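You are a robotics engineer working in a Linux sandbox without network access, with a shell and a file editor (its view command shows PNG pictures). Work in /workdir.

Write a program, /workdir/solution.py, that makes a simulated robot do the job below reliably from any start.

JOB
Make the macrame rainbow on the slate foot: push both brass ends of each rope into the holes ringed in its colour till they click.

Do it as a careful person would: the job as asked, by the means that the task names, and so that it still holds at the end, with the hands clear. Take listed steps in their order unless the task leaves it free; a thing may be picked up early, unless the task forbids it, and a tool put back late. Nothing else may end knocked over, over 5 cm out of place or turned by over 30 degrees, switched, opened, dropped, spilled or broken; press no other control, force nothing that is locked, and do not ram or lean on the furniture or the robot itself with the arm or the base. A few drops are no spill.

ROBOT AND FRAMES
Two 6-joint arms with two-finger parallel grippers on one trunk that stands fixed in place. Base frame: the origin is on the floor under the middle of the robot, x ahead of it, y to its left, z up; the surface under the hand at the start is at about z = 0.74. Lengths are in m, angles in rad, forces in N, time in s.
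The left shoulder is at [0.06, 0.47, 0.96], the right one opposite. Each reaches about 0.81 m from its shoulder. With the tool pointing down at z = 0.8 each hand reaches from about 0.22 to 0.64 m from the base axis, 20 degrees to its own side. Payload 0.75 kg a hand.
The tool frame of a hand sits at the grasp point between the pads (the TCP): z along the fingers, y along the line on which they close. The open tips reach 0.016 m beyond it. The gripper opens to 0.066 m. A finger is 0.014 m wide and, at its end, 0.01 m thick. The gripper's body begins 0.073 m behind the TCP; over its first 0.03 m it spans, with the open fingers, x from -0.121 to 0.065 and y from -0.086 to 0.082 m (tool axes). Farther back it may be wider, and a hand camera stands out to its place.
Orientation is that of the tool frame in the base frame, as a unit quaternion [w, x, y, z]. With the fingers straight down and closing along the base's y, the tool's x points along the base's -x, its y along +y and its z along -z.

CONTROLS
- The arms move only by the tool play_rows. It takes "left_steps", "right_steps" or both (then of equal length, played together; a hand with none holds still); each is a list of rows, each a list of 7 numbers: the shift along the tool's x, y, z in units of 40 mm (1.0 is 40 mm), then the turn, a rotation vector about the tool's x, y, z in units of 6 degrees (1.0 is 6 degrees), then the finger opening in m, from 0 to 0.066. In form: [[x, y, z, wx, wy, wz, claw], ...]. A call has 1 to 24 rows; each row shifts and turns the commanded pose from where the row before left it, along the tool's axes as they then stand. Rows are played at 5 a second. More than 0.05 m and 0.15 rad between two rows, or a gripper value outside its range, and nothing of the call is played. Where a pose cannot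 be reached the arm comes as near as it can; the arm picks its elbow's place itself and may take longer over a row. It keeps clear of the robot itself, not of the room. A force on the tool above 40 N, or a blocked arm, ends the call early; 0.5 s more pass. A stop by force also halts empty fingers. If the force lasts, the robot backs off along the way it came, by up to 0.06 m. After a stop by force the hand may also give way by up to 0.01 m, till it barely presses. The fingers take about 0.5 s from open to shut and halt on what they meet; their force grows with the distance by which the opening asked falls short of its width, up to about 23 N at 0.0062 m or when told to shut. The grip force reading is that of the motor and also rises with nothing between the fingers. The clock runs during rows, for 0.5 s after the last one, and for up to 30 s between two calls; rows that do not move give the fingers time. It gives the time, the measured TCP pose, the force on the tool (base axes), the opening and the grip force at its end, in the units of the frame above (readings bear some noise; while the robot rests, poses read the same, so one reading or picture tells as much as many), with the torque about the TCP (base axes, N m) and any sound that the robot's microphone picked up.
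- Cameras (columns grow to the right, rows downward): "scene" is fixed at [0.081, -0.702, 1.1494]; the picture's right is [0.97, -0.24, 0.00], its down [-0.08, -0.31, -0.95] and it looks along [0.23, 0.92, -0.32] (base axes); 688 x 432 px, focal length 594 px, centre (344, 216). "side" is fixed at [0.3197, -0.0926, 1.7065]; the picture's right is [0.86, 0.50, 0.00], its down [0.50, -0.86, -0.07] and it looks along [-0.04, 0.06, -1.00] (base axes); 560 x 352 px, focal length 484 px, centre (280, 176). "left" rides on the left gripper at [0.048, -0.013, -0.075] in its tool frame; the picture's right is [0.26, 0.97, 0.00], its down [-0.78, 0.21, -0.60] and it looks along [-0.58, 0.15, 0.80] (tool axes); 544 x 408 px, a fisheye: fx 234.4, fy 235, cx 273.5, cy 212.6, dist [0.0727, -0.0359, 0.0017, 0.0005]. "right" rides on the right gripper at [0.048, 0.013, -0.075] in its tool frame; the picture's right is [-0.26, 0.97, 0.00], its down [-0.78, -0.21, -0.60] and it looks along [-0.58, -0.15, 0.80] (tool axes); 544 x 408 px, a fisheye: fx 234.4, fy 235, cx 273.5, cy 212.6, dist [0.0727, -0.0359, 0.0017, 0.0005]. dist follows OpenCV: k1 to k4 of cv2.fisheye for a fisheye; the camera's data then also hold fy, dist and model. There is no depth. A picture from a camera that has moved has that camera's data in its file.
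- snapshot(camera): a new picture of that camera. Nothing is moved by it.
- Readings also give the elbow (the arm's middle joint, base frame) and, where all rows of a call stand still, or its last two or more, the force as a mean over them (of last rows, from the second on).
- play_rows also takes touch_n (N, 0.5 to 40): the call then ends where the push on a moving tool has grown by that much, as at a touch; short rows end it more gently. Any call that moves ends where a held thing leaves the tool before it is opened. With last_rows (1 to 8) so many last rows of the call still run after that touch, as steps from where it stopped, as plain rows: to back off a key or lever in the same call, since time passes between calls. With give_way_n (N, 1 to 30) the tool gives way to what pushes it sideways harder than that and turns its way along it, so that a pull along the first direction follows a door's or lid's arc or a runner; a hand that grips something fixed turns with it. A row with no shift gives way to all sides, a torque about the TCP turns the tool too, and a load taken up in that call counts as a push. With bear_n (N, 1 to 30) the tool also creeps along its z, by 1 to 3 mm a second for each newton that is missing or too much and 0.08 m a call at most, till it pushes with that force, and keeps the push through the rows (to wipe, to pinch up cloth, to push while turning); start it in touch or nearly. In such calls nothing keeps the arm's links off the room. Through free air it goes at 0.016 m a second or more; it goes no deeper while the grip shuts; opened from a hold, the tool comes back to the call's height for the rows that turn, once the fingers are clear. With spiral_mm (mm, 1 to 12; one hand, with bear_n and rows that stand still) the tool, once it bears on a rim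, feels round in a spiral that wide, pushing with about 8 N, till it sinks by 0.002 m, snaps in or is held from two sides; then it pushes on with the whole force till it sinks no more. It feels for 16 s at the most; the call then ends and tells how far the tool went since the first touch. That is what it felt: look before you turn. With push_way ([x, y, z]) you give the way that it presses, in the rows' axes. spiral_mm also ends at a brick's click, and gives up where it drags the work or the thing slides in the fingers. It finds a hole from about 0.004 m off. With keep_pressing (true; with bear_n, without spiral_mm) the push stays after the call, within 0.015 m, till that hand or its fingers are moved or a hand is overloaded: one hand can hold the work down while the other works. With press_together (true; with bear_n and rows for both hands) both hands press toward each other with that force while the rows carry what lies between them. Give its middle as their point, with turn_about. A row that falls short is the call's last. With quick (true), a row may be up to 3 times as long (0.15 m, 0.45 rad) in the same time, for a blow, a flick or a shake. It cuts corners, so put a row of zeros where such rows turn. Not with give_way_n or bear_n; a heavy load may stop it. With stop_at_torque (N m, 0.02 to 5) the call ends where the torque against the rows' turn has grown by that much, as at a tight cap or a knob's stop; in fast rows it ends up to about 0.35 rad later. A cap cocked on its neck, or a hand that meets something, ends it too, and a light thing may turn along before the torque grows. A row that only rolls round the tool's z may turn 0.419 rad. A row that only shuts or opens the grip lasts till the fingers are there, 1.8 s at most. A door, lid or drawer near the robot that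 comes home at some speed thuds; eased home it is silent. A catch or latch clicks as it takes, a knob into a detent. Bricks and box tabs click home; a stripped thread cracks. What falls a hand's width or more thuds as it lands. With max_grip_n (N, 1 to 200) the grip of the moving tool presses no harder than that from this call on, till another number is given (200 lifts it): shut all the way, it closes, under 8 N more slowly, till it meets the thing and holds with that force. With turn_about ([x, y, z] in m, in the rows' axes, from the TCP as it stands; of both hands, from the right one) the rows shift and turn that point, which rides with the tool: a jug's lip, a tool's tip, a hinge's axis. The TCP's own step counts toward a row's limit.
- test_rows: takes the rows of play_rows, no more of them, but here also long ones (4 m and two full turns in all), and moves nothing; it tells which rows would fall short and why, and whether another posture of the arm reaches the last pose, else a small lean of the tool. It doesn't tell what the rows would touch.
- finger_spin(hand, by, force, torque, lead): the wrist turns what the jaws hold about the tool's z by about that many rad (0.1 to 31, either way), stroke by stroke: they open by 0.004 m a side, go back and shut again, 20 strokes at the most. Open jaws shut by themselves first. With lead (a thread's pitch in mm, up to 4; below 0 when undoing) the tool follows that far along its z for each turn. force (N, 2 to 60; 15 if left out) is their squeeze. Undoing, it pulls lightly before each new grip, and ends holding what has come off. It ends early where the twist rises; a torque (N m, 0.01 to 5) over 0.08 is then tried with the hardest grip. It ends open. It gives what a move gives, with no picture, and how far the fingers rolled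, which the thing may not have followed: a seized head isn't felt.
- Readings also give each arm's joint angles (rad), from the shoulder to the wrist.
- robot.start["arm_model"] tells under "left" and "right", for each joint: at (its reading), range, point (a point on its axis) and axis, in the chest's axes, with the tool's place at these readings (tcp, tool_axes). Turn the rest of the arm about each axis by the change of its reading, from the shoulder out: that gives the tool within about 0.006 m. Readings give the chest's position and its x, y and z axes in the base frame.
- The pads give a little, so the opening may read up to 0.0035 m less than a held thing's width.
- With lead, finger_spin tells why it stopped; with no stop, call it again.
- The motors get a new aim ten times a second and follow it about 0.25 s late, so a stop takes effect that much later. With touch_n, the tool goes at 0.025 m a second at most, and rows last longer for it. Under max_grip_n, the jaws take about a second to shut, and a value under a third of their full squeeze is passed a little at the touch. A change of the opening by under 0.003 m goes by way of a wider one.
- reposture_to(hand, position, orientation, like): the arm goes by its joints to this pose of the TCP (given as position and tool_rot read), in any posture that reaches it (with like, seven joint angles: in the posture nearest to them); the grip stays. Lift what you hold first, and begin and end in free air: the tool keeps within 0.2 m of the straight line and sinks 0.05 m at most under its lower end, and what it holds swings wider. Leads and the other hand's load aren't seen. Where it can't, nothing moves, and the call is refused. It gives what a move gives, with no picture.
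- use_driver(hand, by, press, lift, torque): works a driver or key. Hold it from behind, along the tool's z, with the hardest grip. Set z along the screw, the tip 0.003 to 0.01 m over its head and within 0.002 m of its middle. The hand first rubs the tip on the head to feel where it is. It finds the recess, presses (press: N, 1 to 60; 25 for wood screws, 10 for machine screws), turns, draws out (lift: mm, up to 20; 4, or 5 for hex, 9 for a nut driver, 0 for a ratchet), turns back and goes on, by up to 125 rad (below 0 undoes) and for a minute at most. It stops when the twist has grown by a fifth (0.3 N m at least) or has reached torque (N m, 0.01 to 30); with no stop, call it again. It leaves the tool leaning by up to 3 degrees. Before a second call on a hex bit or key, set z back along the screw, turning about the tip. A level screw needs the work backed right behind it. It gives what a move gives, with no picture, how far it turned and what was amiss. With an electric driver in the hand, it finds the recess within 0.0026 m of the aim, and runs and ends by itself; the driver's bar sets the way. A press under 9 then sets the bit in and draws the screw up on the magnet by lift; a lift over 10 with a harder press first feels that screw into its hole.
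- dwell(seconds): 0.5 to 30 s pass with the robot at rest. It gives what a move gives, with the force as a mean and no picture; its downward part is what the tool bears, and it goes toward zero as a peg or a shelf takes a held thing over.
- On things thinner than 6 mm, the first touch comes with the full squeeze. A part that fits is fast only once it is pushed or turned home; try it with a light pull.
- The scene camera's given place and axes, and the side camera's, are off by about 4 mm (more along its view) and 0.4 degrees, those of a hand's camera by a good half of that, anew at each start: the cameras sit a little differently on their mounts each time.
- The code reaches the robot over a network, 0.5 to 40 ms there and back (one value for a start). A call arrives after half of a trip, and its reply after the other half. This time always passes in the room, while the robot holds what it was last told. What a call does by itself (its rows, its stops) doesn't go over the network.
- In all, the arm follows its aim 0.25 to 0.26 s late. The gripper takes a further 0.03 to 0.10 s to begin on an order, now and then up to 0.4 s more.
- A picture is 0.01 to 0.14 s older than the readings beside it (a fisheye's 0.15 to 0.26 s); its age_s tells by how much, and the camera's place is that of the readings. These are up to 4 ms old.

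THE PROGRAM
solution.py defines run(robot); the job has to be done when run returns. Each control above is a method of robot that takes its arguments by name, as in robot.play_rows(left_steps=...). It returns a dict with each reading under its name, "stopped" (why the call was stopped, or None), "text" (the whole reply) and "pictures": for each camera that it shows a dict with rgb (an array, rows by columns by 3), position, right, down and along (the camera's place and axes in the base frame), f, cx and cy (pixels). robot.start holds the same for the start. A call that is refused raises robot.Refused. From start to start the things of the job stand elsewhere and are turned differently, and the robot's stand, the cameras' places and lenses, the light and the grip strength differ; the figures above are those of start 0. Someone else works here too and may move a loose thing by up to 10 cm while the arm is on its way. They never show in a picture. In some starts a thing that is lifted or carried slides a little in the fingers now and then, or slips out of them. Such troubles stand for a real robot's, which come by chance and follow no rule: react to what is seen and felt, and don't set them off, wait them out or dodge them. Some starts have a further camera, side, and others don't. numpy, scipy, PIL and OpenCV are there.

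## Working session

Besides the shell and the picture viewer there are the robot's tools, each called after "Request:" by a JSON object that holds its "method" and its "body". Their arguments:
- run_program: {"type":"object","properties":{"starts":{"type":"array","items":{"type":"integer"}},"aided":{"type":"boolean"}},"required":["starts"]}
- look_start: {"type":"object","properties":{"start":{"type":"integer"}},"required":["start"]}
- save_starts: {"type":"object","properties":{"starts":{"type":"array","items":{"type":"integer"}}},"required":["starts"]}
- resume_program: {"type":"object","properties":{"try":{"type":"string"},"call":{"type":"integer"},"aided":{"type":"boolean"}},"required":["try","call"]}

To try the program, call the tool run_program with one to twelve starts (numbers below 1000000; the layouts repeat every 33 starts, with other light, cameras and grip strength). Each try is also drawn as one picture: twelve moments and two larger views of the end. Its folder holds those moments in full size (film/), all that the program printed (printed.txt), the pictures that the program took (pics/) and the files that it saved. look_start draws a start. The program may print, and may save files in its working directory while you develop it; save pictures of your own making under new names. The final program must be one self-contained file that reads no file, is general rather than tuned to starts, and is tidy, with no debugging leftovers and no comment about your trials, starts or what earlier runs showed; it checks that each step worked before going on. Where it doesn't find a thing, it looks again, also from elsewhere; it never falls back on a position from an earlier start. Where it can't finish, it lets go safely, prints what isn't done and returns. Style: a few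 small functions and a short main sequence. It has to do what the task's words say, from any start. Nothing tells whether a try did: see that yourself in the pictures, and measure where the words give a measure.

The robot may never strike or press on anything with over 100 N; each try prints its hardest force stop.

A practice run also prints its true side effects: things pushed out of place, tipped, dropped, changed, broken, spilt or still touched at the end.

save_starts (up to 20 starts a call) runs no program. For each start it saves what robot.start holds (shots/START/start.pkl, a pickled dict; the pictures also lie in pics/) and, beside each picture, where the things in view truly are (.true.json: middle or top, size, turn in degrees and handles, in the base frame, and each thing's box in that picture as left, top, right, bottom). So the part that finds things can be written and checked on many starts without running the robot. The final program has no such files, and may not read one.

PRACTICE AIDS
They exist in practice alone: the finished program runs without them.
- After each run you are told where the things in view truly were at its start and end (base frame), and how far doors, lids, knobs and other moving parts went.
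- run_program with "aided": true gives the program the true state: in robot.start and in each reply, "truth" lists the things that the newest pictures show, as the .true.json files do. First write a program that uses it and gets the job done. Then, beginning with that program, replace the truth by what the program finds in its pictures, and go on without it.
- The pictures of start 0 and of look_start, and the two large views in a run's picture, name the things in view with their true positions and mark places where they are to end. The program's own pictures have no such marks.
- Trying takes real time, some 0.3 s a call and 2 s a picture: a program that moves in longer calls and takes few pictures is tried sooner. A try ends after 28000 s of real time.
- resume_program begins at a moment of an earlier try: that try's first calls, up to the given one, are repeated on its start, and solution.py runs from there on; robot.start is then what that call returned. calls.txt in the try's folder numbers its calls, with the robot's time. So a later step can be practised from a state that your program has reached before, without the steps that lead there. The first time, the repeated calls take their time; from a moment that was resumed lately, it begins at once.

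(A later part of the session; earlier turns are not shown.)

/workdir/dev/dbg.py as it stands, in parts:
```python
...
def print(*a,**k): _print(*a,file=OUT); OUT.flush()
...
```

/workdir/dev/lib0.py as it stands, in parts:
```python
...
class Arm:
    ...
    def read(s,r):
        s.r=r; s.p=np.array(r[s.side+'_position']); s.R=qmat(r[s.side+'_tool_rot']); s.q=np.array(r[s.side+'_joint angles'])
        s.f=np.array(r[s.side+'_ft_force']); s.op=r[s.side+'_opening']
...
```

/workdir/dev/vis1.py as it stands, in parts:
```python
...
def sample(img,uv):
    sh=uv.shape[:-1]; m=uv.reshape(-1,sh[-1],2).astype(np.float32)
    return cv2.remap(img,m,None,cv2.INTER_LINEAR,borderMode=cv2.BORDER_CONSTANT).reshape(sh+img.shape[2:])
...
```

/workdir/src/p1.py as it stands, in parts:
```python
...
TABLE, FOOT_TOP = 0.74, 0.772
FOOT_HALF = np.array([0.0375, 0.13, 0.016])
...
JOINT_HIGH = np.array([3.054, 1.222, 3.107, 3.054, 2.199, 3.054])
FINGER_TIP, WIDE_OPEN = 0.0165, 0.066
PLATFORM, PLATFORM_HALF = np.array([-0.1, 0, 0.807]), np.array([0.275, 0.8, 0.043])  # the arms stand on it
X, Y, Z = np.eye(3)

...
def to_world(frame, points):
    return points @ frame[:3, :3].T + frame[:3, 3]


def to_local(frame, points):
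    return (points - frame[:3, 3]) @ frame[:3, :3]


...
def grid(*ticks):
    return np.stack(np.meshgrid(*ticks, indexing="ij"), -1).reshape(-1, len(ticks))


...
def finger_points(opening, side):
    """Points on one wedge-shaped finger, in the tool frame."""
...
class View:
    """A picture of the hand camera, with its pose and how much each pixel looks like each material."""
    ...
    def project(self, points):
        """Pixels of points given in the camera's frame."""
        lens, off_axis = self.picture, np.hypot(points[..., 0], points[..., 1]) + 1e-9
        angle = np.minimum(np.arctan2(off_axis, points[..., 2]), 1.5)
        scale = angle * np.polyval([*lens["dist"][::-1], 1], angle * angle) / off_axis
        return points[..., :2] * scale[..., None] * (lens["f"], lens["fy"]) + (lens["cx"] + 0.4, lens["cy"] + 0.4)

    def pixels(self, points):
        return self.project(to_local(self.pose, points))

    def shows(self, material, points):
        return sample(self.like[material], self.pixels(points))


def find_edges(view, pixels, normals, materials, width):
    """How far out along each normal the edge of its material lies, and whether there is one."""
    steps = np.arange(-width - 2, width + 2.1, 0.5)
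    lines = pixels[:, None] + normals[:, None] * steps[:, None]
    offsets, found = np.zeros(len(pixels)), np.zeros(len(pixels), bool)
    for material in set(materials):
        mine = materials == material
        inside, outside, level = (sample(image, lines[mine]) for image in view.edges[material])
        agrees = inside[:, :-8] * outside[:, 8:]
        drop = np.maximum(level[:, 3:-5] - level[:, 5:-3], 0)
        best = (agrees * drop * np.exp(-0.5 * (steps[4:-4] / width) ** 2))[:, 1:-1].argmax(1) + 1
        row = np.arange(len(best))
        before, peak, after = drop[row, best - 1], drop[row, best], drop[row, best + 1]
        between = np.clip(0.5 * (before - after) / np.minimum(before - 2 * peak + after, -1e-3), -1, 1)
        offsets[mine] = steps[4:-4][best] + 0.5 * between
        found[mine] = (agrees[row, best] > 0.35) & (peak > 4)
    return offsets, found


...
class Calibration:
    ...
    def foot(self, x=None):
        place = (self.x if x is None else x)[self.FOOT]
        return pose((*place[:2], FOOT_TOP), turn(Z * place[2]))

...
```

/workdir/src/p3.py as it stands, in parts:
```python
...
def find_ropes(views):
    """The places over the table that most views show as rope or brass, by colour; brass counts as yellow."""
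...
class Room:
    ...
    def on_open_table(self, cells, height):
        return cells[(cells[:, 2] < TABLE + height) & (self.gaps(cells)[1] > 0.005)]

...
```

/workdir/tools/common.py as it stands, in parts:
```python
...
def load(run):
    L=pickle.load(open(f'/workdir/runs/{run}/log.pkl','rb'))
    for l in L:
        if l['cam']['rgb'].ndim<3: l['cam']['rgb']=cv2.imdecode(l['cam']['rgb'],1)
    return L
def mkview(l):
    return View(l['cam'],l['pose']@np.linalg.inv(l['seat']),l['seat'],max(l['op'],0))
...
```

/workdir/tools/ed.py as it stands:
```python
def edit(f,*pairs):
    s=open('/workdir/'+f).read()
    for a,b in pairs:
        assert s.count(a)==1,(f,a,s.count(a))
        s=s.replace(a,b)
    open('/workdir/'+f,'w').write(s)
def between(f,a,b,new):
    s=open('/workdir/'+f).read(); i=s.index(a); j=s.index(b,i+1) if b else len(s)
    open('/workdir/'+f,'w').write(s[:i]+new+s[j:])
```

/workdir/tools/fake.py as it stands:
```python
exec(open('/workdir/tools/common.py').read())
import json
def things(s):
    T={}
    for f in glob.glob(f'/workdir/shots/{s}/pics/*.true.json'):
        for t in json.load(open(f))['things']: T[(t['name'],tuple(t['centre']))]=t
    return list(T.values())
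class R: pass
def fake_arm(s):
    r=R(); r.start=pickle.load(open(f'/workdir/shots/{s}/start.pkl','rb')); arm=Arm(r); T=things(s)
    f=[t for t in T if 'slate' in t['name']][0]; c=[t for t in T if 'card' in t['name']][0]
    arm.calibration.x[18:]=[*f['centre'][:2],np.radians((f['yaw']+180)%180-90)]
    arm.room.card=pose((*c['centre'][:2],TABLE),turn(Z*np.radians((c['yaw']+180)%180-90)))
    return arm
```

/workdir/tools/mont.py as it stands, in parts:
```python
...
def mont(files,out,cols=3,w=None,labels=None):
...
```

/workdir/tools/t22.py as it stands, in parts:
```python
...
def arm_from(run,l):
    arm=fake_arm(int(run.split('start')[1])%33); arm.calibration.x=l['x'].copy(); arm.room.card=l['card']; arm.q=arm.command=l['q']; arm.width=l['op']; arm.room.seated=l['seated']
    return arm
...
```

View /workdir/view/a.png

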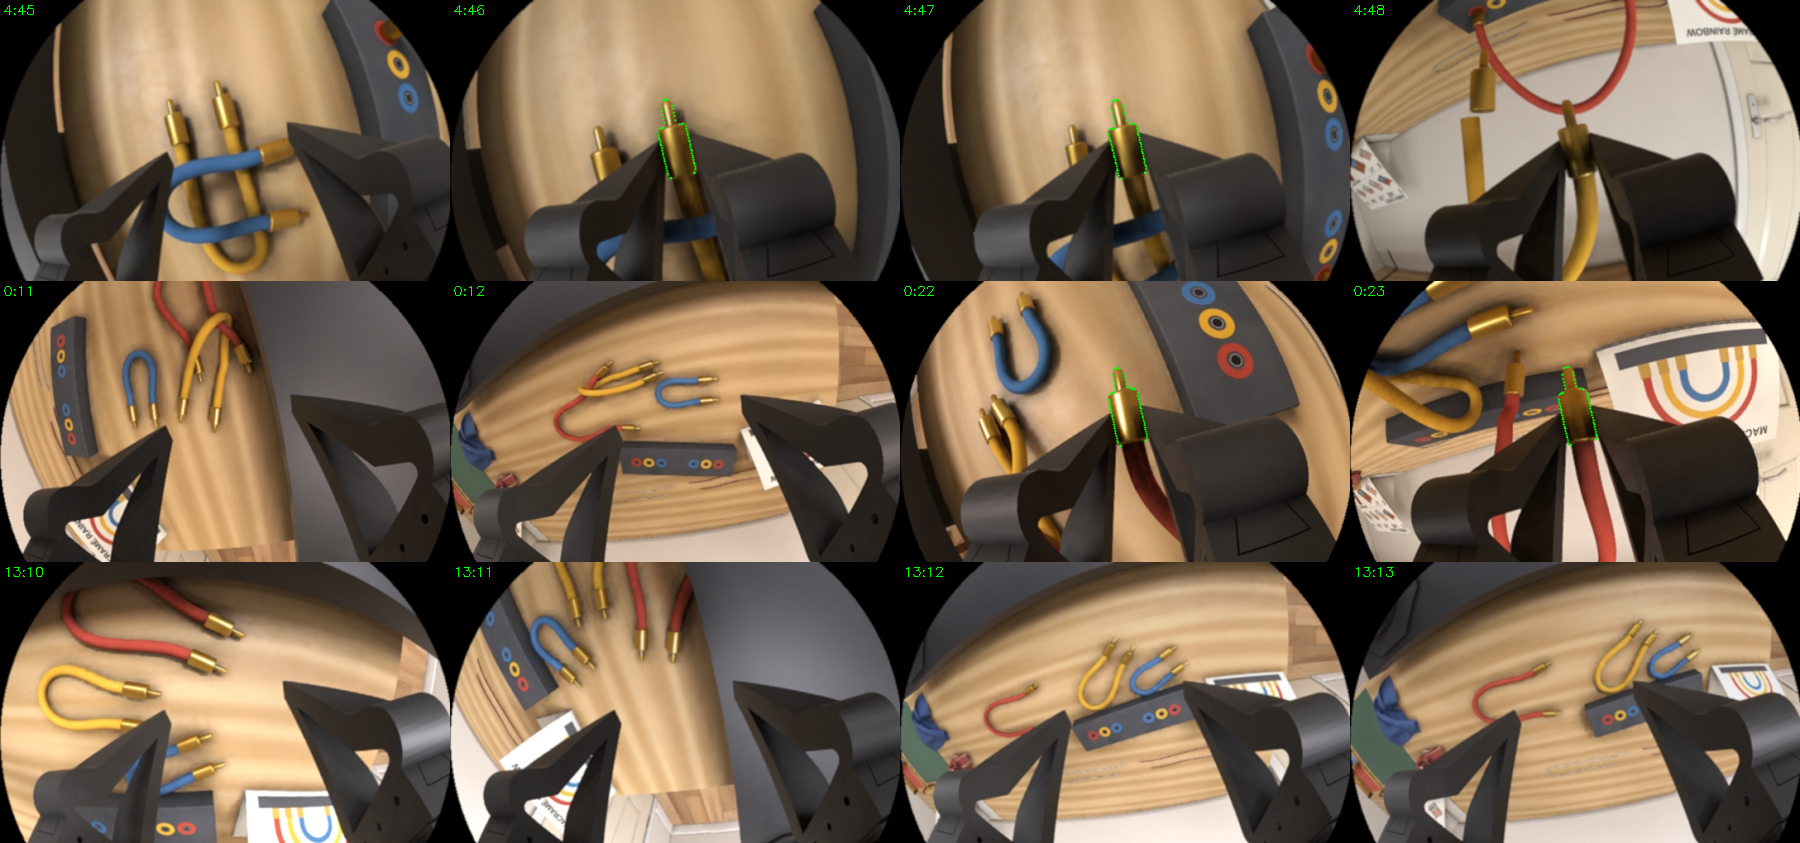

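```bash
cd /workdir; cat > /tmp/c.py <<'E'
exec(open('/workdir/tools/common.py').read())
import glob
# colour statistics of blue rope, slate, fingers per run
for f in sorted(glob.glob('/workdir/runs/029_*/log.pkl')+glob.glob('/workdir/runs/030_*/log.pkl')+glob.glob('/workdir/runs/028_*/log.pkl')):
    run=f.split('/')[-2]; L=pickle.load(open(f,'rb'))[:10]; B=[];S=[];W=[]
    for l in L[1:10]:
        l['cam']['rgb']=cv2.imdecode(l['cam']['rgb'],1); v=mkview(l); rgb=cv2.GaussianBlur(l['cam']['rgb'].astype(np.float32),(0,0),0.6)
        r,g,b=cv2.split(rgb); cool=np.log((b+6)/(r+6)); warm=np.log((r+6)/(g+6))
        for t in l['truth'] or []:
            if t['name']=='blue rope':
                c=v.pixels(np.array(t['centre'])); m=np.zeros(r.shape,np.uint8); cv2.circle(m,tuple(c.astype(int)),35,1,-1)
                m=cv2.erode(((m>0)&(cool>0.25)&(v.like['anything']>0)).astype(np.uint8),np.ones((3,3)))>0
                B+=list(np.c_[warm[m],cool[m]])
        P=to_world(l['foot'],grid([-0.025,0.025],np.linspace(-0.11,0.11,12),[0])); px=v.pixels(P); ok=sample(v.like['anything'],px)>0.9
        S+=list(np.c_[sample(warm,px),sample(cool,px)][ok])
    B=np.array(B);S=np.array(S)
    print(run,'blue warm',np.percentile(B[:,0],[50,90]),'cool',np.percentile(B[:,1],[10,50]),'| slate warm',np.percentile(S[:,0],[10,50]),'cool',np.percentile(S[:,1],[50,90]))
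E
python /tmp/c.py
```

```text
028_start0 blue warm [-0.332 -0.293] cool [0.557 0.613] | slate warm [0.035 0.056] cool [-0.066 -0.035]
028_start1 blue warm [-0.384 -0.335] cool [0.642 0.717] | slate warm [-0.025 -0.004] cool [0.05  0.075]
028_start13 blue warm [-0.36  -0.304] cool [0.612 0.687] | slate warm [-0.013  0.011] cool [0.045 0.076]
028_start15 blue warm [-0.334 -0.28 ] cool [0.569 0.645] | slate warm [-0.006  0.018] cool [0.008 0.036]
028_start16 blue warm [-0.351 -0.311] cool [0.59  0.645] | slate warm [0.016 0.04 ] cool [-0.024  0.007]
028_start17 blue warm [-0.383 -0.333] cool [0.631 0.712] | slate warm [-0.03  -0.006] cool [0.054 0.084]
028_start21 blue warm [-0.367 -0.315] cool [0.629 0.702] | slate warm [0.001 0.023] cool [0.029 0.055]
028_start3 blue warm [-0.374 -0.334] cool [0.604 0.663] | slate warm [-0.003  0.019] cool [-0.015  0.012]
028_start4 blue warm [-0.385 -0.321] cool [0.606 0.699] | slate warm [-0.02   0.004] cool [0.021 0.052]
028_start5 blue warm [-0.351 -0.318] cool [0.584 0.631] | slate warm [0.019 0.043] cool [-0.058 -0.029]
028_start6 blue warm [-0.322 -0.284] cool [0.508 0.561] | slate warm [0.042 0.066] cool [-0.129 -0.099]
028_start8 blue warm [-0.342 -0.296] cool [0.587 0.655] | slate warm [0.01  0.034] cool [-0.007  0.025]
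029_start0 blue warm [-0.332 -0.295] cool [0.56  0.613] | slate warm [0.036 0.056] cool [-0.067 -0.037]
029_start1 blue warm [-0.387 -0.336] cool [0.646 0.72 ] | slate warm [-0.024 -0.003] cool [0.05  0.076]
029_start10 blue warm [-0.33  -0.291] cool [0.546 0.605] | slate warm [0.037 0.057] cool [-0.078 -0.049]
029_start11 blue warm [-0.369 -0.325] cool [0.642 0.708] | slate warm [0.004 0.026] cool [0.016 0.043]
029_start15 blue warm [-0.336 -0.282] cool [0.571 0.649] | slate warm [-0.006  0.017] cool [0.007 0.037]
029_start16 blue warm [-0.35  -0.311] cool [0.591 0.645] | slate warm [0.017 0.039] cool [-0.022  0.008]
029_start18 blue warm [-0.43 -0.36] cool [0.705 0.804] | slate warm [-0.067 -0.045] cool [0.152 0.183]
029_start21 blue warm [-0.37  -0.317] cool [0.631 0.705] | slate warm [-0.     0.023] cool [0.028 0.059]
029_start3 blue warm [-0.375 -0.336] cool [0.608 0.665] | slate warm [-0.002  0.018] cool [-0.015  0.013]
029_start5 blue warm [-0.351 -0.317] cool [0.581 0.63 ] | slate warm [0.017 0.041] cool [-0.058 -0.032]
029_start7 blue warm [-0.383 -0.335] cool [0.635 0.704] | slate warm [-0.015  0.007] cool [0.025 0.055]
029_start9 blue warm [-0.34 -0.3 ] cool [0.577 0.64 ] | slate warm [0.024 0.048] cool [-0.039 -0.01 ]
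030_start0 blue warm [-0.333 -0.293] cool [0.559 0.615] | slate warm [0.036 0.057] cool [-0.067 -0.037]
030_start10 blue warm [-0.33  -0.294] cool [0.55  0.605] | slate warm [0.035 0.056] cool [-0.079 -0.047]
030_start12 blue warm [-0.385 -0.334] cool [0.643 0.712] | slate warm [-0.019  0.004] cool [0.048 0.079]
030_start13 blue warm [-0.358 -0.304] cool [0.61  0.685] | slate warm [-0.012  0.01 ] cool [0.043 0.069]
030_start14 blue warm [-0.229 -0.199] cool [0.458 0.496] | slate warm [0.133 0.156] cool [-0.18  -0.155]
030_start19 blue warm [-0.345 -0.298] cool [0.572 0.637] | slate warm [0.014 0.036] cool [-0.019  0.008]
030_start2 blue warm [-0.373 -0.322] cool [0.615 0.686] | slate warm [-0.006  0.016] cool [0.01  0.039]
030_start21 blue warm [-0.368 -0.317] cool [0.633 0.704] | slate warm [0.    0.022] cool [0.03  0.061]
030_start4 blue warm [-0.388 -0.326] cool [0.613 0.702] | slate warm [-0.019  0.005] cool [0.021 0.053]
030_start5 blue warm [-0.351 -0.317] cool [0.581 0.63 ] | slate warm [0.019 0.043] cool [-0.058 -0.028]
030_start7 blue warm [-0.383 -0.336] cool [0.636 0.704] | slate warm [-0.015  0.007] cool [0.025 0.056]
030_start9 blue warm [-0.339 -0.297] cool [0.574 0.638] | slate warm [0.029 0.05 ] cool [-0.041 -0.008]
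```

```bash
cd /workdir; cat > tools/cells.py <<'E'
exec(open('/workdir/tools/t22.py').read().split("if __name__")[0])
# cells.py RUN:k ... top and side views of the rope cells
def cellpic(ropes,arm):
    im=np.full((400,520,3),40,np.uint8); C={'red':(60,60,255),'yellow':(0,220,255),'blue':(255,140,40)}
    allc=sorted([(p[2],tuple(p),c) for c,x in ropes.items() for p in x])
    for z,p,c in allc:
        f=np.clip(0.45+(z-0.746)/0.03,0,1)
        cv2.circle(im,(int((0.2-p[1])*800),int((0.58-p[0])*800)),2,tuple(int(f*x) for x in C[c]),-1)
    F=to_world(arm.calibration.foot(),FOOT_HALF*np.array([[1,1,0],[1,-1,0],[-1,-1,0],[-1,1,0]]))
    cv2.polylines(im,[np.c_[(0.2-F[:,1])*800,(0.58-F[:,0])*800].astype(np.int32)],True,(200,200,200))
    return im
if __name__=='__main__':
    ims=[]
    for a in sys.argv[1:]:
        run,k=a.split(':'); L=load(run); l=L[int(k)]; arm=arm_from(run,l); views=[mkview(L[i]) for i in l['survey']]
        ims.append(cellpic(find_ropes(views),arm))
    mont(ims,'/workdir/view/a.png',3,520,sys.argv[1:])
E
grep loose_ends runs/030_start0/trace.txt | cut -c1-60 | head -12; python tools/cells.py 030_start4:44 030_start0:11 030_start0:47 030_start10:37 030_start19:18 030_start4:56
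```

```text
[31 29s v9] loose_ends red 0.54@[251. -21. 747.][-0.  1. -0.
[37 41s v11] loose_ends red 0.51@[186. -17. 753.][-0.3  0.9 
[73 109s v17] loose_ends red 0.75@[ 394. -155.  749.][ 0.3  
[79 120s v19] loose_ends red 0.84@[ 394. -155.  748.][ 0.4  
[150 224s v30] loose_ends red 0.73@[457.  -8. 759.][-0.6  0.
[158 234s v32] loose_ends red 0.80@[457.  -8. 759.][-0.6  0.
[222 318s v45] loose_ends yellow 0.74@[ 325. -104.  747.][-0
[230 333s v47] loose_ends yellow 0.83@[ 325. -104.  747.][-0
[301 441s v59] loose_ends yellow 0.90@[449. -56. 768.][-0.5 
[359 515s v71] loose_ends blue 0.71@[333.  22. 750.][ 0.1  1
[365 528s v73] loose_ends blue 0.82@[377.  20. 749.][ 0.1  1
[428 621s v84] loose_ends blue 0.88@[462. -55. 788.][-0.3  0
```

View /workdir/view/a.png

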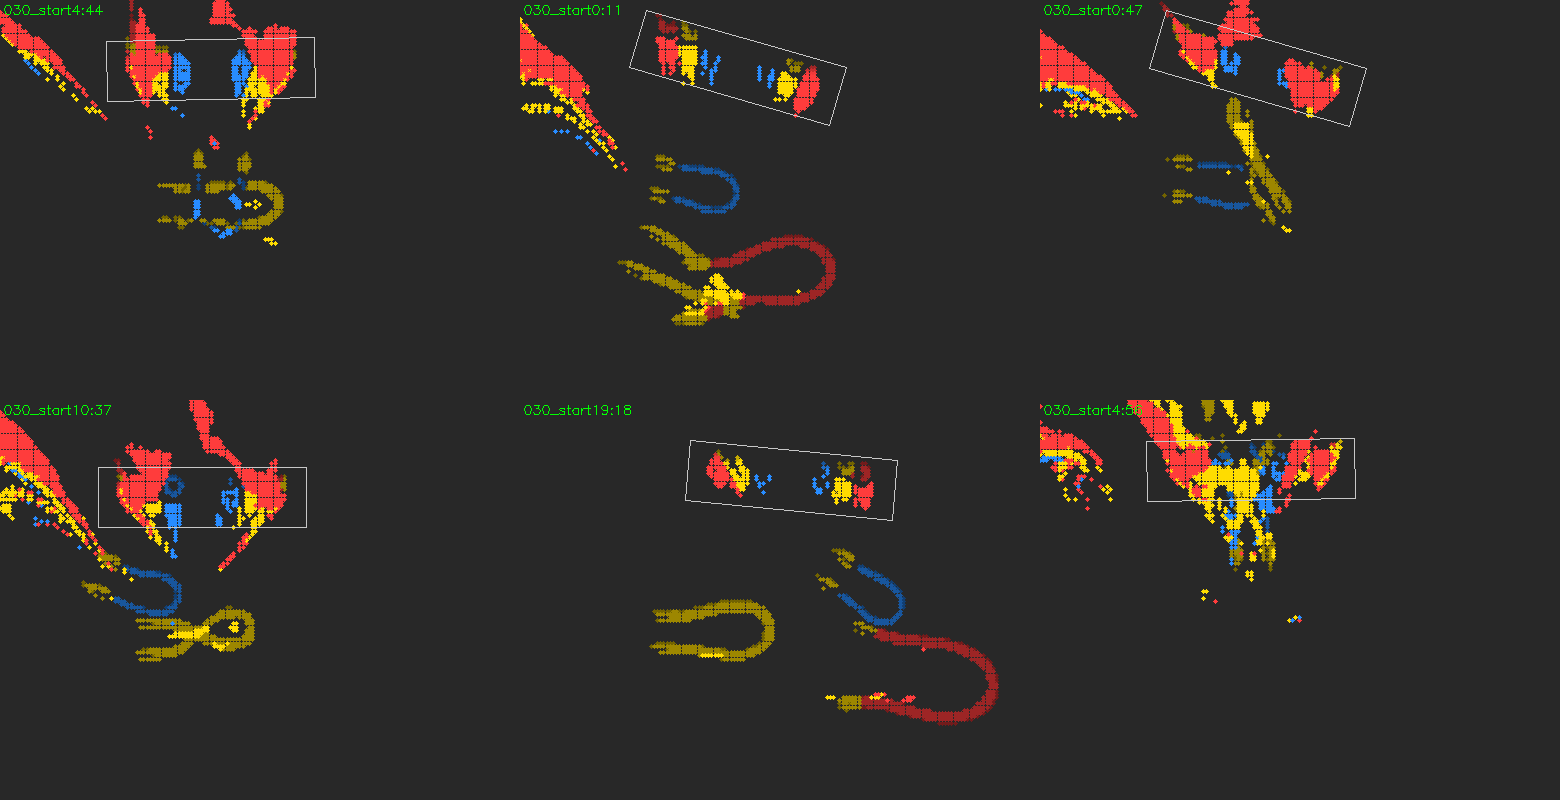

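```bash
cd /workdir; cat > /tmp/c.py <<'E'
exec(open('/workdir/tools/common.py').read())
import glob
seen=set(); R=[]
for f in sorted(glob.glob('/workdir/runs/02[5-9]_*/log.pkl')+glob.glob('/workdir/runs/030_*/log.pkl'))[::-1]:
    run=f.split('/')[-2]; s=run.split('start')[1]
    if s in seen: continue
    seen.add(s); L=pickle.load(open(f,'rb'))[:10]; S=[];F=[];W=[]
    for k,l in enumerate(L):
        l['cam']['rgb']=cv2.imdecode(l['cam']['rgb'],1); v=mkview(l); rgb=cv2.GaussianBlur(l['cam']['rgb'].astype(np.float32),(0,0),1.5)
        P=to_world(l['foot'],grid([-0.025,0.025],np.linspace(-0.11,0.11,12),[0])); px=v.pixels(P); ok=sample(v.like['anything'],px)>0.9
        if k: S+=list(np.stack([sample(c,px) for c in cv2.split(rgb)],1)[ok])
        m=np.zeros(rgb.shape[:2],np.uint8)
        for side in (-1,1): cv2.fillConvexPoly(m,cv2.convexHull(v.project(to_local(l['seat'],finger_points(l['op'],side))).round().astype(np.int32)),1)
        m=(cv2.erode(m,np.ones((9,9)))>0)&(rgb[...,1]<100)&(rgb[...,1]>15)
        F.append(rgb[m].mean(0))
        W.append(np.median(rgb[v.like['wood']>0.9],0))
    def wc(x): x=np.log(np.array(x)+6); return np.array([x[0]-x[1],x[1]-x[2],np.exp(x[1])-6])
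    s_=wc(np.median(S,0)); f0=wc(F[0]); fs=np.array([wc(x) for x in F]); w=wc(np.median(W,0))
    print(s,'slate',s_,'finger0',f0,'finger sd',fs.std(0),'wood',w); R.append([s_,f0,w,wc(W[0])])
R=np.array(R); print(R.mean(0),R.std(0)); print('slate-finger',(R[:,0]-R[:,1]).std(0),'slate-wood',(R[:,0]-R[:,2]).std(0))
E
python /tmp/c.py
```

```text
9 slate [ 0.048 -0.004 75.17 ] finger0 [ 0.106  0.075 46.516] finger sd [0.007 0.012 3.611] wood [  0.239   0.363 157.393]
7 slate [ 0.005 -0.028 79.835] finger0 [ 0.074  0.063 47.055] finger sd [0.008 0.012 3.473] wood [  0.201   0.342 157.739]
5 slate [ 0.04   0.025 62.655] finger0 [ 0.106  0.121 36.121] finger sd [0.006 0.01  2.569] wood [  0.231   0.39  129.617]
4 slate [ 0.009 -0.024 68.895] finger0 [ 0.063  0.064 40.987] finger sd [0.006 0.01  3.229] wood [  0.199   0.345 144.751]
21 slate [ 0.02  -0.045 79.34 ] finger0 [ 0.086  0.044 47.522] finger sd [0.004 0.009 3.204] wood [  0.218   0.337 158.51 ]
2 slate [ 0.021 -0.019 71.088] finger0 [ 0.073  0.06  40.3  ] finger sd [0.008 0.012 2.775] wood [  0.207   0.352 140.424]
19 slate [ 0.032 -0.007 84.094] finger0 [ 0.093  0.072 51.663] finger sd [0.007 0.011 3.846] wood [  0.228   0.35  161.396]
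14 slate [ 0.154  0.028 78.91 ] finger0 [ 0.227  0.126 46.034] finger sd [0.007 0.011 3.737] wood [  0.341   0.389 154.696]
13 slate [ 0.011 -0.055 91.476] finger0 [ 0.066  0.03  54.064] finger sd [0.007 0.01  3.474] wood [  0.207   0.337 165.454]
12 slate [-0.002 -0.048 77.552] finger0 [ 0.07   0.045 45.895] finger sd [0.007 0.01  3.163] wood [  0.204   0.329 145.26 ]
10 slate [ 0.057  0.031 68.42 ] finger0 [ 0.112  0.109 40.219] finger sd [0.007 0.01  3.419] wood [  0.244   0.394 136.274]
0 slate [ 0.059  0.014 70.092] finger0 [ 0.112  0.098 43.858] finger sd [0.007 0.012 2.794] wood [  0.245   0.384 141.828]
3 slate [ 0.023  0.009 77.55 ] finger0 [ 0.083  0.095 38.326] finger sd [0.008 0.012 3.727] wood [  0.211   0.365 144.122]
18 slate [-0.046 -0.103 90.439] finger0 [ 0.009 -0.025 55.14 ] finger sd [0.007 0.011 2.961] wood [  0.161   0.375 161.214]
16 slate [ 0.035 -0.013 87.948] finger0 [ 0.095  0.075 50.995] finger sd [0.008 0.012 4.61 ] wood [  0.229   0.358 172.952]
15 slate [ 0.01  -0.015 72.306] finger0 [ 0.079  0.066 40.972] finger sd [0.005 0.009 2.928] wood [  0.211   0.349 143.716]
11 slate [ 0.027 -0.038 57.023] finger0 [ 0.094  0.055 34.203] finger sd [0.008 0.012 2.491] wood [  0.223   0.338 120.054]
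1 slate [-0.006 -0.04  78.464] finger0 [ 0.062  0.05  40.148] finger sd [0.006 0.009 4.194] wood [  0.199   0.335 145.904]
8 slate [ 0.027 -0.027 64.82 ] finger0 [ 0.097  0.068 35.96 ] finger sd [0.006 0.009 1.818] wood [  0.227   0.355 132.128]
6 slate [ 0.065  0.067 55.949] finger0 [ 0.144  0.186 32.847] finger sd [0.005 0.007 2.439] wood [  0.261   0.446 118.298]
17 slate [-0.007 -0.045 74.461] finger0 [ 0.057  0.044 42.72 ] finger sd [0.006 0.011 4.171] wood [  0.192   0.336 141.736]
20 slate [-0.025 -0.021 61.56 ] finger0 [ 0.039  0.054 41.244] finger sd [0.012 0.016 3.192] wood [  0.179   0.348 130.668]
[[  0.025  -0.016  74.002]
 [  0.089   0.072  43.309]
 [  0.221   0.36  145.643]
 [  0.219   0.356 147.438]] [[ 0.039  0.035  9.703]
 [ 0.041  0.04   6.06 ]
 [ 0.034  0.027 14.108]
 [ 0.034  0.026 16.242]]
slate-finger [0.007 0.009 4.946] slate-wood [0.006 0.024 5.896]
```

```bash
cd /workdir; cat > /tmp/a.py <<'E'
import pickle,sys,glob,json,numpy as np
seen=set()
for f in sorted(glob.glob('/workdir/runs/02[5-9]_*/log.pkl')+glob.glob('/workdir/runs/030_*/log.pkl'))[::-1]:
    run=f.split('/')[-2]; s=run.split('start')[1]
    if s in seen: continue
    seen.add(s); L=pickle.load(open(f,'rb')); first={}; out=[]
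    for g in glob.glob(f'/workdir/shots/{s}/pics/*.true.json'):
        for t in json.load(open(g))['things']:
            if 'brass' not in t['name']: first[t['name']]=np.array(t['centre'])
    touched=False
    for k,l in enumerate(L):
        touched|='held' in l
        for t in l['truth'] or []:
            n=t['name']
            if n in first and np.linalg.norm(first[n]-t['centre'])>0.015 and ('rope' not in n or k<12 and not touched):
                out.append('%s v%d t%.0f %s'%(n,k,l['t'],((t['centre']-first[n])*1000).round())); first[n]=np.array(t['centre'])
    print(run,out)
E
python /tmp/a.py; grep -c "NOT HELD" runs/02[89]*/trace.txt runs/030*/trace.txt | grep -v ":0"
```

```text
030_start9 []
030_start7 []
030_start5 ['red rope v10 t84 [ 135. -234.    0.]']
030_start4 []
030_start21 []
030_start2 []
030_start19 []
030_start14 []
030_start13 []
030_start12 []
030_start10 ['red rope v10 t77 [ 131. -243.    0.]']
030_start0 []
029_start3 []
029_start18 []
029_start16 []
029_start15 []
029_start11 []
029_start1 []
028_start8 []
028_start6 []
028_start17 []
027_start20 []
```

```bash
cd /workdir; cat > /tmp/b.py <<'E'
exec(open('/workdir/tools/t22.py').read().split("if __name__")[0])
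def one(job):
    run,k=job; L=load(run); l=L[k]; arm=arm_from(run,l); views=[mkview(L[i]) for i in l['survey']]
    global flattened
    flattened=lambda c:c
    ropes=find_ropes(views); ropes={c:arm.room.on_open_table(x,0.06) for c,x in ropes.items()}
    return run,k,l['seated'],ropes,[t for t in l['truth'] if t['name'].endswith('rope')]
jobs=[]
for f in sorted(glob.glob('/workdir/runs/029_*/log.pkl')+glob.glob('/workdir/runs/030_*/log.pkl')):
    L=pickle.load(open(f,'rb')); ks=[k for k,l in enumerate(L) if 'survey' in l and not any(len(s)==1 for s in l['seated'].values()) and len(l['seated']['yellow'])<2]
    jobs+=[(f.split('/')[-2],k) for k in ks if k+2 not in ks and k+1 not in ks]
print(len(jobs)); pickle.dump(Pool(2).map(one,jobs),open('/tmp/cells.pkl','wb'))
E
time python /tmp/b.py
```

```text
88
real	1m17.030s
user	2m26.540s
sys	0m5.246s
```

```bash
cd /workdir; cat > /tmp/d.py <<'E'
exec(open('/workdir/tools/common.py').read())
D=pickle.load(open('/tmp/cells.pkl','rb'))
def main(cells,h=0.024,link=0.009):
    cells=cells[cells[:,2]<TABLE+h]
    if len(cells)<20: return None
    lab=fclusterdata(cells,link,'distance'); return cells[lab==np.bincount(lab).argmax()]
def columns(c): return np.unique(c[:,:2].round(4),axis=0)
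for run,k,seated,ropes,T in D:
    todo=[c for c,s in seated.items() if not s]; c=todo[0]; a=main(ropes[c]); o=''
    if a is None: print(run,k,c,'NONE'); continue
    for d in todo[1:]:
        b=main(ropes[d])
        if b is None: o+=' %s NONE'%d; continue
        A,B=columns(a),columns(b); dist=cKDTree(A).query(B)[0]
        lowA=a[a[:,2]<TABLE+0.008]; lowB=b[b[:,2]<TABLE+0.008]
        hb=b[cKDTree(A).query(b[:,:2])[0]<0.012]; ha=a[cKDTree(B).query(a[:,:2])[0]<0.012]
        if dist.min()<0.006: o+='  %s n<6mm %d n<1 %d of %d  h other %.1f own %.1f'%(d,(dist<0.006).sum(),(dist<0.001).sum(),len(B),(hb[:,2].mean()-TABLE)*1e3,(ha[:,2].mean()-TABLE)*1e3)
    if o: print(run,k,c,len(a),o)
E
python /tmp/d.py
```

```text
029_start0 11 red 764   yellow n<6mm 13 n<1 3 of 153  h other 14.1 own 13.8
029_start0 19 red 916   yellow n<6mm 43 n<1 14 of 181  h other 13.5 own 13.1
029_start0 27 red 801   yellow n<6mm 8 n<1 1 of 226  h other 14.2 own 14.6
029_start10 9 red 1058   yellow n<6mm 4 n<1 0 of 282  h other 14.7 own 12.7
029_start10 42 yellow 889   blue n<6mm 3 n<1 0 of 94  h other 14.1 own 12.5
029_start11 9 red 925   yellow n<6mm 15 n<1 6 of 314  h other 13.9 own 12.8
029_start15 9 red 424   yellow n<6mm 7 n<1 2 of 168  h other 13.1 own 13.6  blue n<6mm 3 n<1 0 of 27  h other 11.0 own 15.5
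029_start15 32 yellow 933   blue n<6mm 3 n<1 0 of 33  h other 11.0 own 17.3
029_start18 11 red 441   yellow n<6mm 2 n<1 0 of 283  h other 9.6 own 12.9
029_start21 9 red 925   yellow n<6mm 4 n<1 0 of 304  h other 13.6 own 11.9
029_start5 9 red 1029   yellow n<6mm 18 n<1 4 of 306  h other 13.7 own 13.2
029_start7 9 red 871   yellow n<6mm 25 n<1 9 of 368  h other 14.0 own 12.7
029_start7 46 yellow 1010   blue n<6mm 2 n<1 0 of 139  h other 14.5 own 11.3
029_start9 9 red 984   yellow n<6mm 2 n<1 0 of 332  h other 14.9 own 12.5
030_start0 11 red 782   yellow n<6mm 18 n<1 5 of 193  h other 13.9 own 13.4
030_start0 19 red 763   yellow n<6mm 41 n<1 15 of 241  h other 13.3 own 14.4
030_start10 9 red 1047   yellow n<6mm 3 n<1 0 of 279  h other 14.3 own 12.4
030_start12 11 red 754   yellow n<6mm 21 n<1 8 of 316  h other 13.6 own 12.2
030_start14 11 red 966   yellow n<6mm 4 n<1 0 of 280  h other 12.7 own 12.1 blue NONE
030_start14 19 red 1008  blue NONE
030_start14 27 red 962  blue NONE
030_start14 49 yellow 888  blue NONE
030_start19 11 red 896   yellow n<6mm 7 n<1 1 of 299  h other 13.2 own 13.2
030_start2 9 red 936   yellow n<6mm 21 n<1 8 of 363  h other 14.0 own 12.6
030_start21 9 red 921   yellow n<6mm 5 n<1 0 of 308  h other 13.6 own 11.9
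030_start5 9 red 1030   yellow n<6mm 21 n<1 6 of 308  h other 13.8 own 13.2
030_start7 9 red 880   yellow n<6mm 24 n<1 9 of 364  h other 14.0 own 12.8
030_start7 33 yellow 978   blue n<6mm 15 n<1 3 of 145  h other 14.2 own 12.1
030_start9 9 red 971   yellow n<6mm 3 n<1 0 of 341  h other 14.7 own 12.1
```

```bash
cd /workdir; cat > /tmp/d.py <<'E'
exec(open('/workdir/tools/common.py').read())
D=pickle.load(open('/tmp/cells.pkl','rb'))
def tree(c): return cKDTree(np.vstack([c[:,:2],np.zeros(2)]))
for run,k,seated,ropes,T in D:
    todo=[c for c,s in seated.items() if not s]; c=todo[0]; o=''
    a=ropes[c]; a=a[a[:,2]<TABLE+0.008]
    for d in todo[1:]:
        b=ropes[d]; h=b[:,2]-TABLE; n=[]
        for r in (0.005,0.009,0.013):
            up=b[(h>0.013)&(h<0.03)&(tree(b[h<0.008]).query(b[:,:2])[0]>r)]
            n.append([int((tree(a).query(up[:,:2])[0]<q).sum()) for q in (0.005,0.01,0.016)])
        if n[0][2]>5: o+=' %s %s'%(d,n)
    if o: print(run,k,c,o)
E
python /tmp/d.py
```

```text
029_start0 11 red  yellow [[4, 8, 15], [0, 0, 3], [0, 0, 1]]
029_start0 19 red  yellow [[4, 8, 13], [0, 0, 2], [0, 0, 0]]
029_start15 9 red  yellow [[4, 8, 26], [0, 0, 0], [0, 0, 0]]
029_start5 9 red  yellow [[2, 4, 6], [0, 2, 4], [0, 2, 4]]
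029_start7 46 yellow  blue [[3, 6, 9], [0, 0, 1], [0, 0, 0]]
030_start0 11 red  yellow [[1, 6, 14], [0, 0, 2], [0, 0, 0]]
030_start12 11 red  yellow [[6, 6, 7], [0, 0, 0], [0, 0, 0]]
030_start4 44 yellow  blue [[8, 17, 42], [1, 4, 15], [0, 2, 5]]
030_start7 33 yellow  blue [[8, 9, 10], [0, 0, 0], [0, 0, 0]]
```

```bash
cd /workdir; cat > /tmp/d.py <<'E'
exec(open('/workdir/tools/common.py').read())
from multiprocessing import Pool
D=pickle.load(open('/tmp/cells.pkl','rb'))
def covered(views,colour,other,cells):
    low,high=cells.min(0)-0.03,cells.max(0)+0.03
    xs,ys=(np.arange(a,b,0.002) for a,b in zip(low[:2],high[:2]))
    plane=grid(xs,ys,[TABLE+0.009]).reshape(len(xs),len(ys),3)
    disc=cv2.getStructuringElement(cv2.MORPH_ELLIPSE,(15,15)); A=[]
    for v in views:
        bridged=cv2.erode(cv2.morphologyEx(v.shows(colour,plane),cv2.MORPH_CLOSE,disc),np.ones((2,2)))
        A.append(np.sum((bridged>0.5)&(v.shows(other,plane)>0.5)))
    return A
def one(d):
    run,k,seated,ropes,T=d
    todo=[c for c,s in seated.items() if not s]; c=todo[0]; o=''
    L=load(run); views=[mkview(L[i]) for i in L[k]['survey']]
    a=ropes[c]; a=a[a[:,2]<TABLE+0.013]
    lab=fclusterdata(a,0.022,'distance'); a=a[lab==np.bincount(lab).argmax()]
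    for d in todo[1:]:
        A=covered(views,c,d,a)
        if np.median(A)>0: o+=' %s %s'%(d,[int(x) for x in A])
    return (run,k,c,o) if o else None
for r in Pool(2).map(one,D):
    if r: print(*r)
E
time python /tmp/d.py
```

```text
029_start0 11 red  yellow [25, 22, 8, 21, 27, 19, 31, 27]
029_start0 19 red  yellow [20, 0, 0, 19, 13, 18, 23]
029_start0 27 red  yellow [1, 6, 7, 1, 6, 7, 0, 19]
029_start0 64 yellow  blue [12, 20, 21, 21, 41, 20]
029_start1 11 red  yellow [0, 6, 14, 9, 1, 4, 1, 0]
029_start1 30 red  yellow [0, 1, 4, 3, 0, 1]
029_start15 9 red  yellow [6, 13, 2, 11, 0, 12]
029_start16 11 red  yellow [3, 9, 3, 19, 0, 1, 11, 0]
029_start7 9 red  yellow [0, 0, 1, 1, 0, 1]
030_start0 11 red  yellow [24, 23, 4, 28, 22, 20, 27, 22]
030_start0 19 red  yellow [0, 3, 8, 25, 0, 6, 0, 10]
030_start0 47 yellow  blue [0, 3, 15, 41, 3, 0, 0, 0]
030_start4 44 yellow  blue [66, 60, 44, 84, 104, 108, 108, 68]
030_start7 9 red  yellow [1, 1, 0, 1, 0, 0]
030_start7 33 yellow  blue [0, 0, 0, 1, 2, 1]
real	0m26.294s
user	0m46.959s
sys	0m3.948s
```

```bash
cd /workdir; cat tools/ed.py; cat > /tmp/e.py <<'E'
exec(open('/workdir/tools/ed.py').read())
edit('/workdir/src/p1.py',
('''def find_edges(view,''','''def colour_gains(picture, seat):
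    """Factors for red, green and blue that give the open fingers, and so all things, their usual colour."""
    tips = np.vstack([finger_points(WIDE_OPEN, side) for side in (-1, 1)])
    pixels = View(picture, np.eye(4), seat, WIDE_OPEN).pixels((tips[:-5] + tips[5:])[::3] / 2)
    colours = np.column_stack([sample(channel, pixels) for channel in cv2.split(cv2.blur(picture["rgb"], (5, 5)))])
    return FINGER_COLOUR / colours[(colours[:, 1] > 15) & (colours[:, 1] < 75)].mean(0)


def find_edges(view,'''),
('''FINGER_TIP, WIDE_OPEN = 0.0165, 0.066
''','''FINGER_TIP, WIDE_OPEN = 0.0165, 0.066
FINGER_COLOUR = np.array([47.9, 43.3, 39.9])
'''))
E
python /tmp/e.py; cat > /tmp/c.py <<'E'
exec(open('/workdir/tools/common.py').read())
seen=set(); R=[]
for f in sorted(glob.glob('/workdir/runs/02[5-9]_*/log.pkl')+glob.glob('/workdir/runs/030_*/log.pkl'))[::-1]:
    run=f.split('/')[-2]; s=run.split('start')[1]
    if s in seen: continue
    seen.add(s); L=pickle.load(open(f,'rb'))[:6]; S=[];W=[]
    for k,l in enumerate(L):
        l['cam']['rgb']=cv2.imdecode(l['cam']['rgb'],1)
        if k==0: g=colour_gains(l['cam'],l['seat'])
        l['cam']['rgb']=cv2.transform(l['cam']['rgb'],np.diag(g))
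        v=mkview(l); rgb=cv2.GaussianBlur(l['cam']['rgb'].astype(np.float32),(0,0),1.5)
        P=to_world(l['foot'],grid([-0.025,0.025],np.linspace(-0.11,0.11,12),[0])); px=v.pixels(P); ok=sample(v.like['anything'],px)>0.9
        if k: S+=list(np.stack([sample(c,px) for c in cv2.split(rgb)],1)[ok])
        W.append(np.median(rgb[v.like['wood']>0.9],0))
    def wc(x): x=np.log(np.array(x)+6); return np.array([x[0]-x[1],x[1]-x[2],np.exp(x[1])-6])
    s_=wc(np.median(S,0)); w=wc(np.median(W,0)); print(s,g,'slate',s_,'wood',w); R.append([g,s_,w])
R=np.array(R); print(R.mean(0),R.std(0))
E
python /tmp/c.py; cat runs/029*/trace.txt runs/030*/trace.txt | awk '/bear F/{n++} / press /{c[n]++; n=0} END{for(k in c) print k" bear calls:",c[k]}'
```

```text
def edit(f,*pairs):
    s=open('/workdir/'+f).read()
    for a,b in pairs:
        assert s.count(a)==1,(f,a,s.count(a))
        s=s.replace(a,b)
    open('/workdir/'+f,'w').write(s)
def between(f,a,b,new):
    s=open('/workdir/'+f).read(); i=s.index(a); j=s.index(b,i+1) if b else len(s)
    open('/workdir/'+f,'w').write(s[:i]+new+s[j:])
1 bear calls: 93
2 bear calls: 14
3 bear calls: 14
5 bear calls: 4Traceback (most recent call last):
  File "/tmp/e.py", line 2, in <module>
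    edit('/workdir/src/p1.py',
    ~~~~^^^^^^^^^^^^^^^^^^^^^^
    ('''def find_edges(view,''','''def colour_gains(picture, seat):
    ^^^^^^^^^^^^^^^^^^^^^^^^^^^^^^^^^^^^^^^^^^^^^^^^^^^^^^^^^^^^^^^
    ...<10 lines>...
    FINGER_COLOUR = np.array([47.9, 43.3, 39.9])
    ^^^^^^^^^^^^^^^^^^^^^^^^^^^^^^^^^^^^^^^^^^^^
    '''))
    ^^^^^
  File "<string>", line 2, in edit
FileNotFoundError: [Errno 2] No such file or directory: '/workdir//workdir/src/p1.py'
Traceback (most recent call last):
  File "/tmp/c.py", line 9, in <module>
    if k==0: g=colour_gains(l['cam'],l['seat'])
               ^^^^^^^^^^^^
NameError: name 'colour_gains' is not defined
```

```bash
cd /workdir; sed -i "s#edit('/workdir/src#edit('src#" /tmp/e.py; python /tmp/e.py; python /tmp/c.py
```

```text
9 [0.918 0.958 1.003] slate [ 0.012 -0.044 72.016] wood [  0.202   0.337 148.844]
7 [0.955 0.959 0.987] slate [-0.008 -0.055 77.51 ] wood [  0.201   0.326 147.446]
5 [1.277 1.336 1.473] slate [-0.003 -0.07  84.801] wood [  0.2     0.328 166.799]
4 [1.073 1.077 1.128] slate [ 0.008 -0.07  73.93 ] wood [  0.204   0.32  150.883]
21 [0.929 0.941 0.934] slate [ 0.007 -0.027 77.966] wood [  0.201   0.333 155.652]
2 [1.092 1.108 1.155] slate [-0.003 -0.069 82.22 ] wood [  0.201   0.331 154.958]
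19 [0.842 0.867 0.896] slate [ 0.003 -0.038 71.872] wood [  0.203   0.33  136.401]
14 [0.838 0.998 1.111] slate [-0.016 -0.072 78.128] wood [  0.18    0.318 149.259]
13 [0.87  0.866 0.857] slate [ 0.016 -0.05  80.053] wood [  0.208   0.327 148.666]
12 [0.991 0.99  0.995] slate [-0.003 -0.066 77.795] wood [  0.202   0.335 145.5  ]
10 [1.078 1.14  1.244] slate [ 0.011 -0.062 76.195] wood [  0.199   0.334 153.206]
0 [0.984 1.046 1.126] slate [ 0.006 -0.066 75.2  ] wood [  0.192   0.332 149.836]
3 [1.108 1.134 1.221] slate [-0.004 -0.078 88.628] wood [  0.196   0.326 163.644]
18 [0.853 0.801 0.746] slate [ 0.009 -0.04  72.068] wood [  0.209   0.33  140.676]
16 [0.855 0.884 0.921] slate [ 0.01  -0.05  74.357] wood [  0.2     0.328 147.32 ]
15 [1.093 1.109 1.146] slate [ 0.002 -0.057 79.645] wood [  0.204   0.332 153.903]
11 [1.324 1.371 1.406] slate [-0.006 -0.062 78.209] wood [  0.2     0.331 159.367]
1 [1.109 1.113 1.135] slate [-0.004 -0.067 88.646] wood [  0.201   0.326 162.939]
8 [1.396 1.419 1.42 ] slate [ 0.02  -0.024 94.182] wood [  0.214   0.359 186.833]
6 [1.237 1.375 1.678] slate [-0.034 -0.12  76.742] wood [  0.194   0.355 146.091]
17 [1.042 1.033 1.051] slate [ 0.002 -0.07  76.377] wood [  0.204   0.33  147.315]
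20 [1.17  1.131 1.151] slate [ 0.011 -0.04  67.482] wood [  0.216   0.345 143.123]
[[  1.047   1.075   1.127]
 [  0.002  -0.059  78.365]
 [  0.201   0.332 152.666]] [[ 0.159  0.17   0.215]
 [ 0.011  0.02   6.108]
 [ 0.007  0.009 10.414]]
```

```bash
cd /workdir; cat > /tmp/e.py <<'E'
exec(open('/workdir/tools/ed.py').read())
between('src/p1.py','def colour_gains','def find_edges','''def colour_gains(picture, seat):
    """Factors for red, green and blue that give the open fingers, and so all things, their usual colour."""
    fingers = picture["rgb"][View(picture, np.eye(4), seat, WIDE_OPEN).like["anything"] == 0]
    return FINGER_COLOUR / fingers[(fingers[:, 1] > 15) & (fingers[:, 1] < 90)].mean(0)


''')
E
python /tmp/e.py; python /tmp/c.py
```

```text
9 [0.933 0.959 0.966] slate [ 0.03  -0.006 72.016] wood [  0.211   0.36  151.252]
7 [0.934 0.93  0.922] slate [ 0.013 -0.025 74.724] wood [  0.202   0.345 147.304]
5 [1.166 1.186 1.268] slate [ 0.024 -0.042 75.248] wood [  0.219   0.339 152.202]
4 [1.084 1.054 1.058] slate [ 0.033 -0.023 72.926] wood [  0.227   0.343 152.357]
21 [0.918 0.917 0.881] slate [ 0.019 -0.004 75.968] wood [  0.212   0.355 154.325]
2 [1.079 1.062 1.059] slate [ 0.021 -0.023 79.167] wood [  0.225   0.357 152.665]
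19 [0.833 0.85  0.854] slate [ 0.012 -0.014 70.699] wood [  0.207   0.345 137.05 ]
14 [0.804 0.951 1.017] slate [-0.004 -0.037 74.128] wood [  0.181   0.334 147.322]
13 [0.848 0.828 0.79 ] slate [ 0.034 -0.013 76.582] wood [  0.221   0.346 145.743]
12 [0.962 0.948 0.927] slate [ 0.01  -0.033 74.788] wood [  0.216   0.335 142.825]
10 [1.053 1.083 1.138] slate [ 0.034 -0.023 72.636] wood [  0.223   0.353 147.813]
0 [0.979 1.005 1.036] slate [ 0.032 -0.032 72.2  ] wood [  0.219   0.354 147.977]
3 [1.138 1.134 1.179] slate [ 0.019 -0.044 88.628] wood [  0.217   0.343 168.866]
18 [0.887 0.81  0.725] slate [ 0.032 -0.002 73.051] wood [  0.232   0.351 146.428]
16 [0.861 0.871 0.878] slate [ 0.031 -0.025 73.353] wood [  0.217   0.344 149.389]
15 [1.056 1.041 1.034] slate [ 0.026 -0.016 74.645] wood [  0.227   0.359 147.839]
11 [1.263 1.278 1.268] slate [ 0.017 -0.031 72.967] wood [  0.216   0.349 151.148]
1 [1.122 1.1   1.079] slate [ 0.016 -0.035 87.646] wood [  0.217   0.348 164.524]
8 [1.182 1.197 1.197] slate [ 0.026 -0.022 79.392] wood [  0.217   0.359 157.978]
6 [1.207 1.289 1.488] slate [ 0.006 -0.067 71.791] wood [  0.213   0.322 147.005]
17 [1.043 1.007 0.983] slate [ 0.015 -0.025 75.319] wood [  0.225   0.353 147.591]
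20 [1.103 1.046 1.036] slate [ 0.025 -0.014 62.503] wood [  0.231   0.361 133.582]
[[  1.021   1.025   1.036]
 [  0.021  -0.025  75.017]
 [  0.217   0.348 149.69 ]] [[0.129 0.133 0.171]
 [0.01  0.015 5.262]
 [0.011 0.009 7.478]]
```

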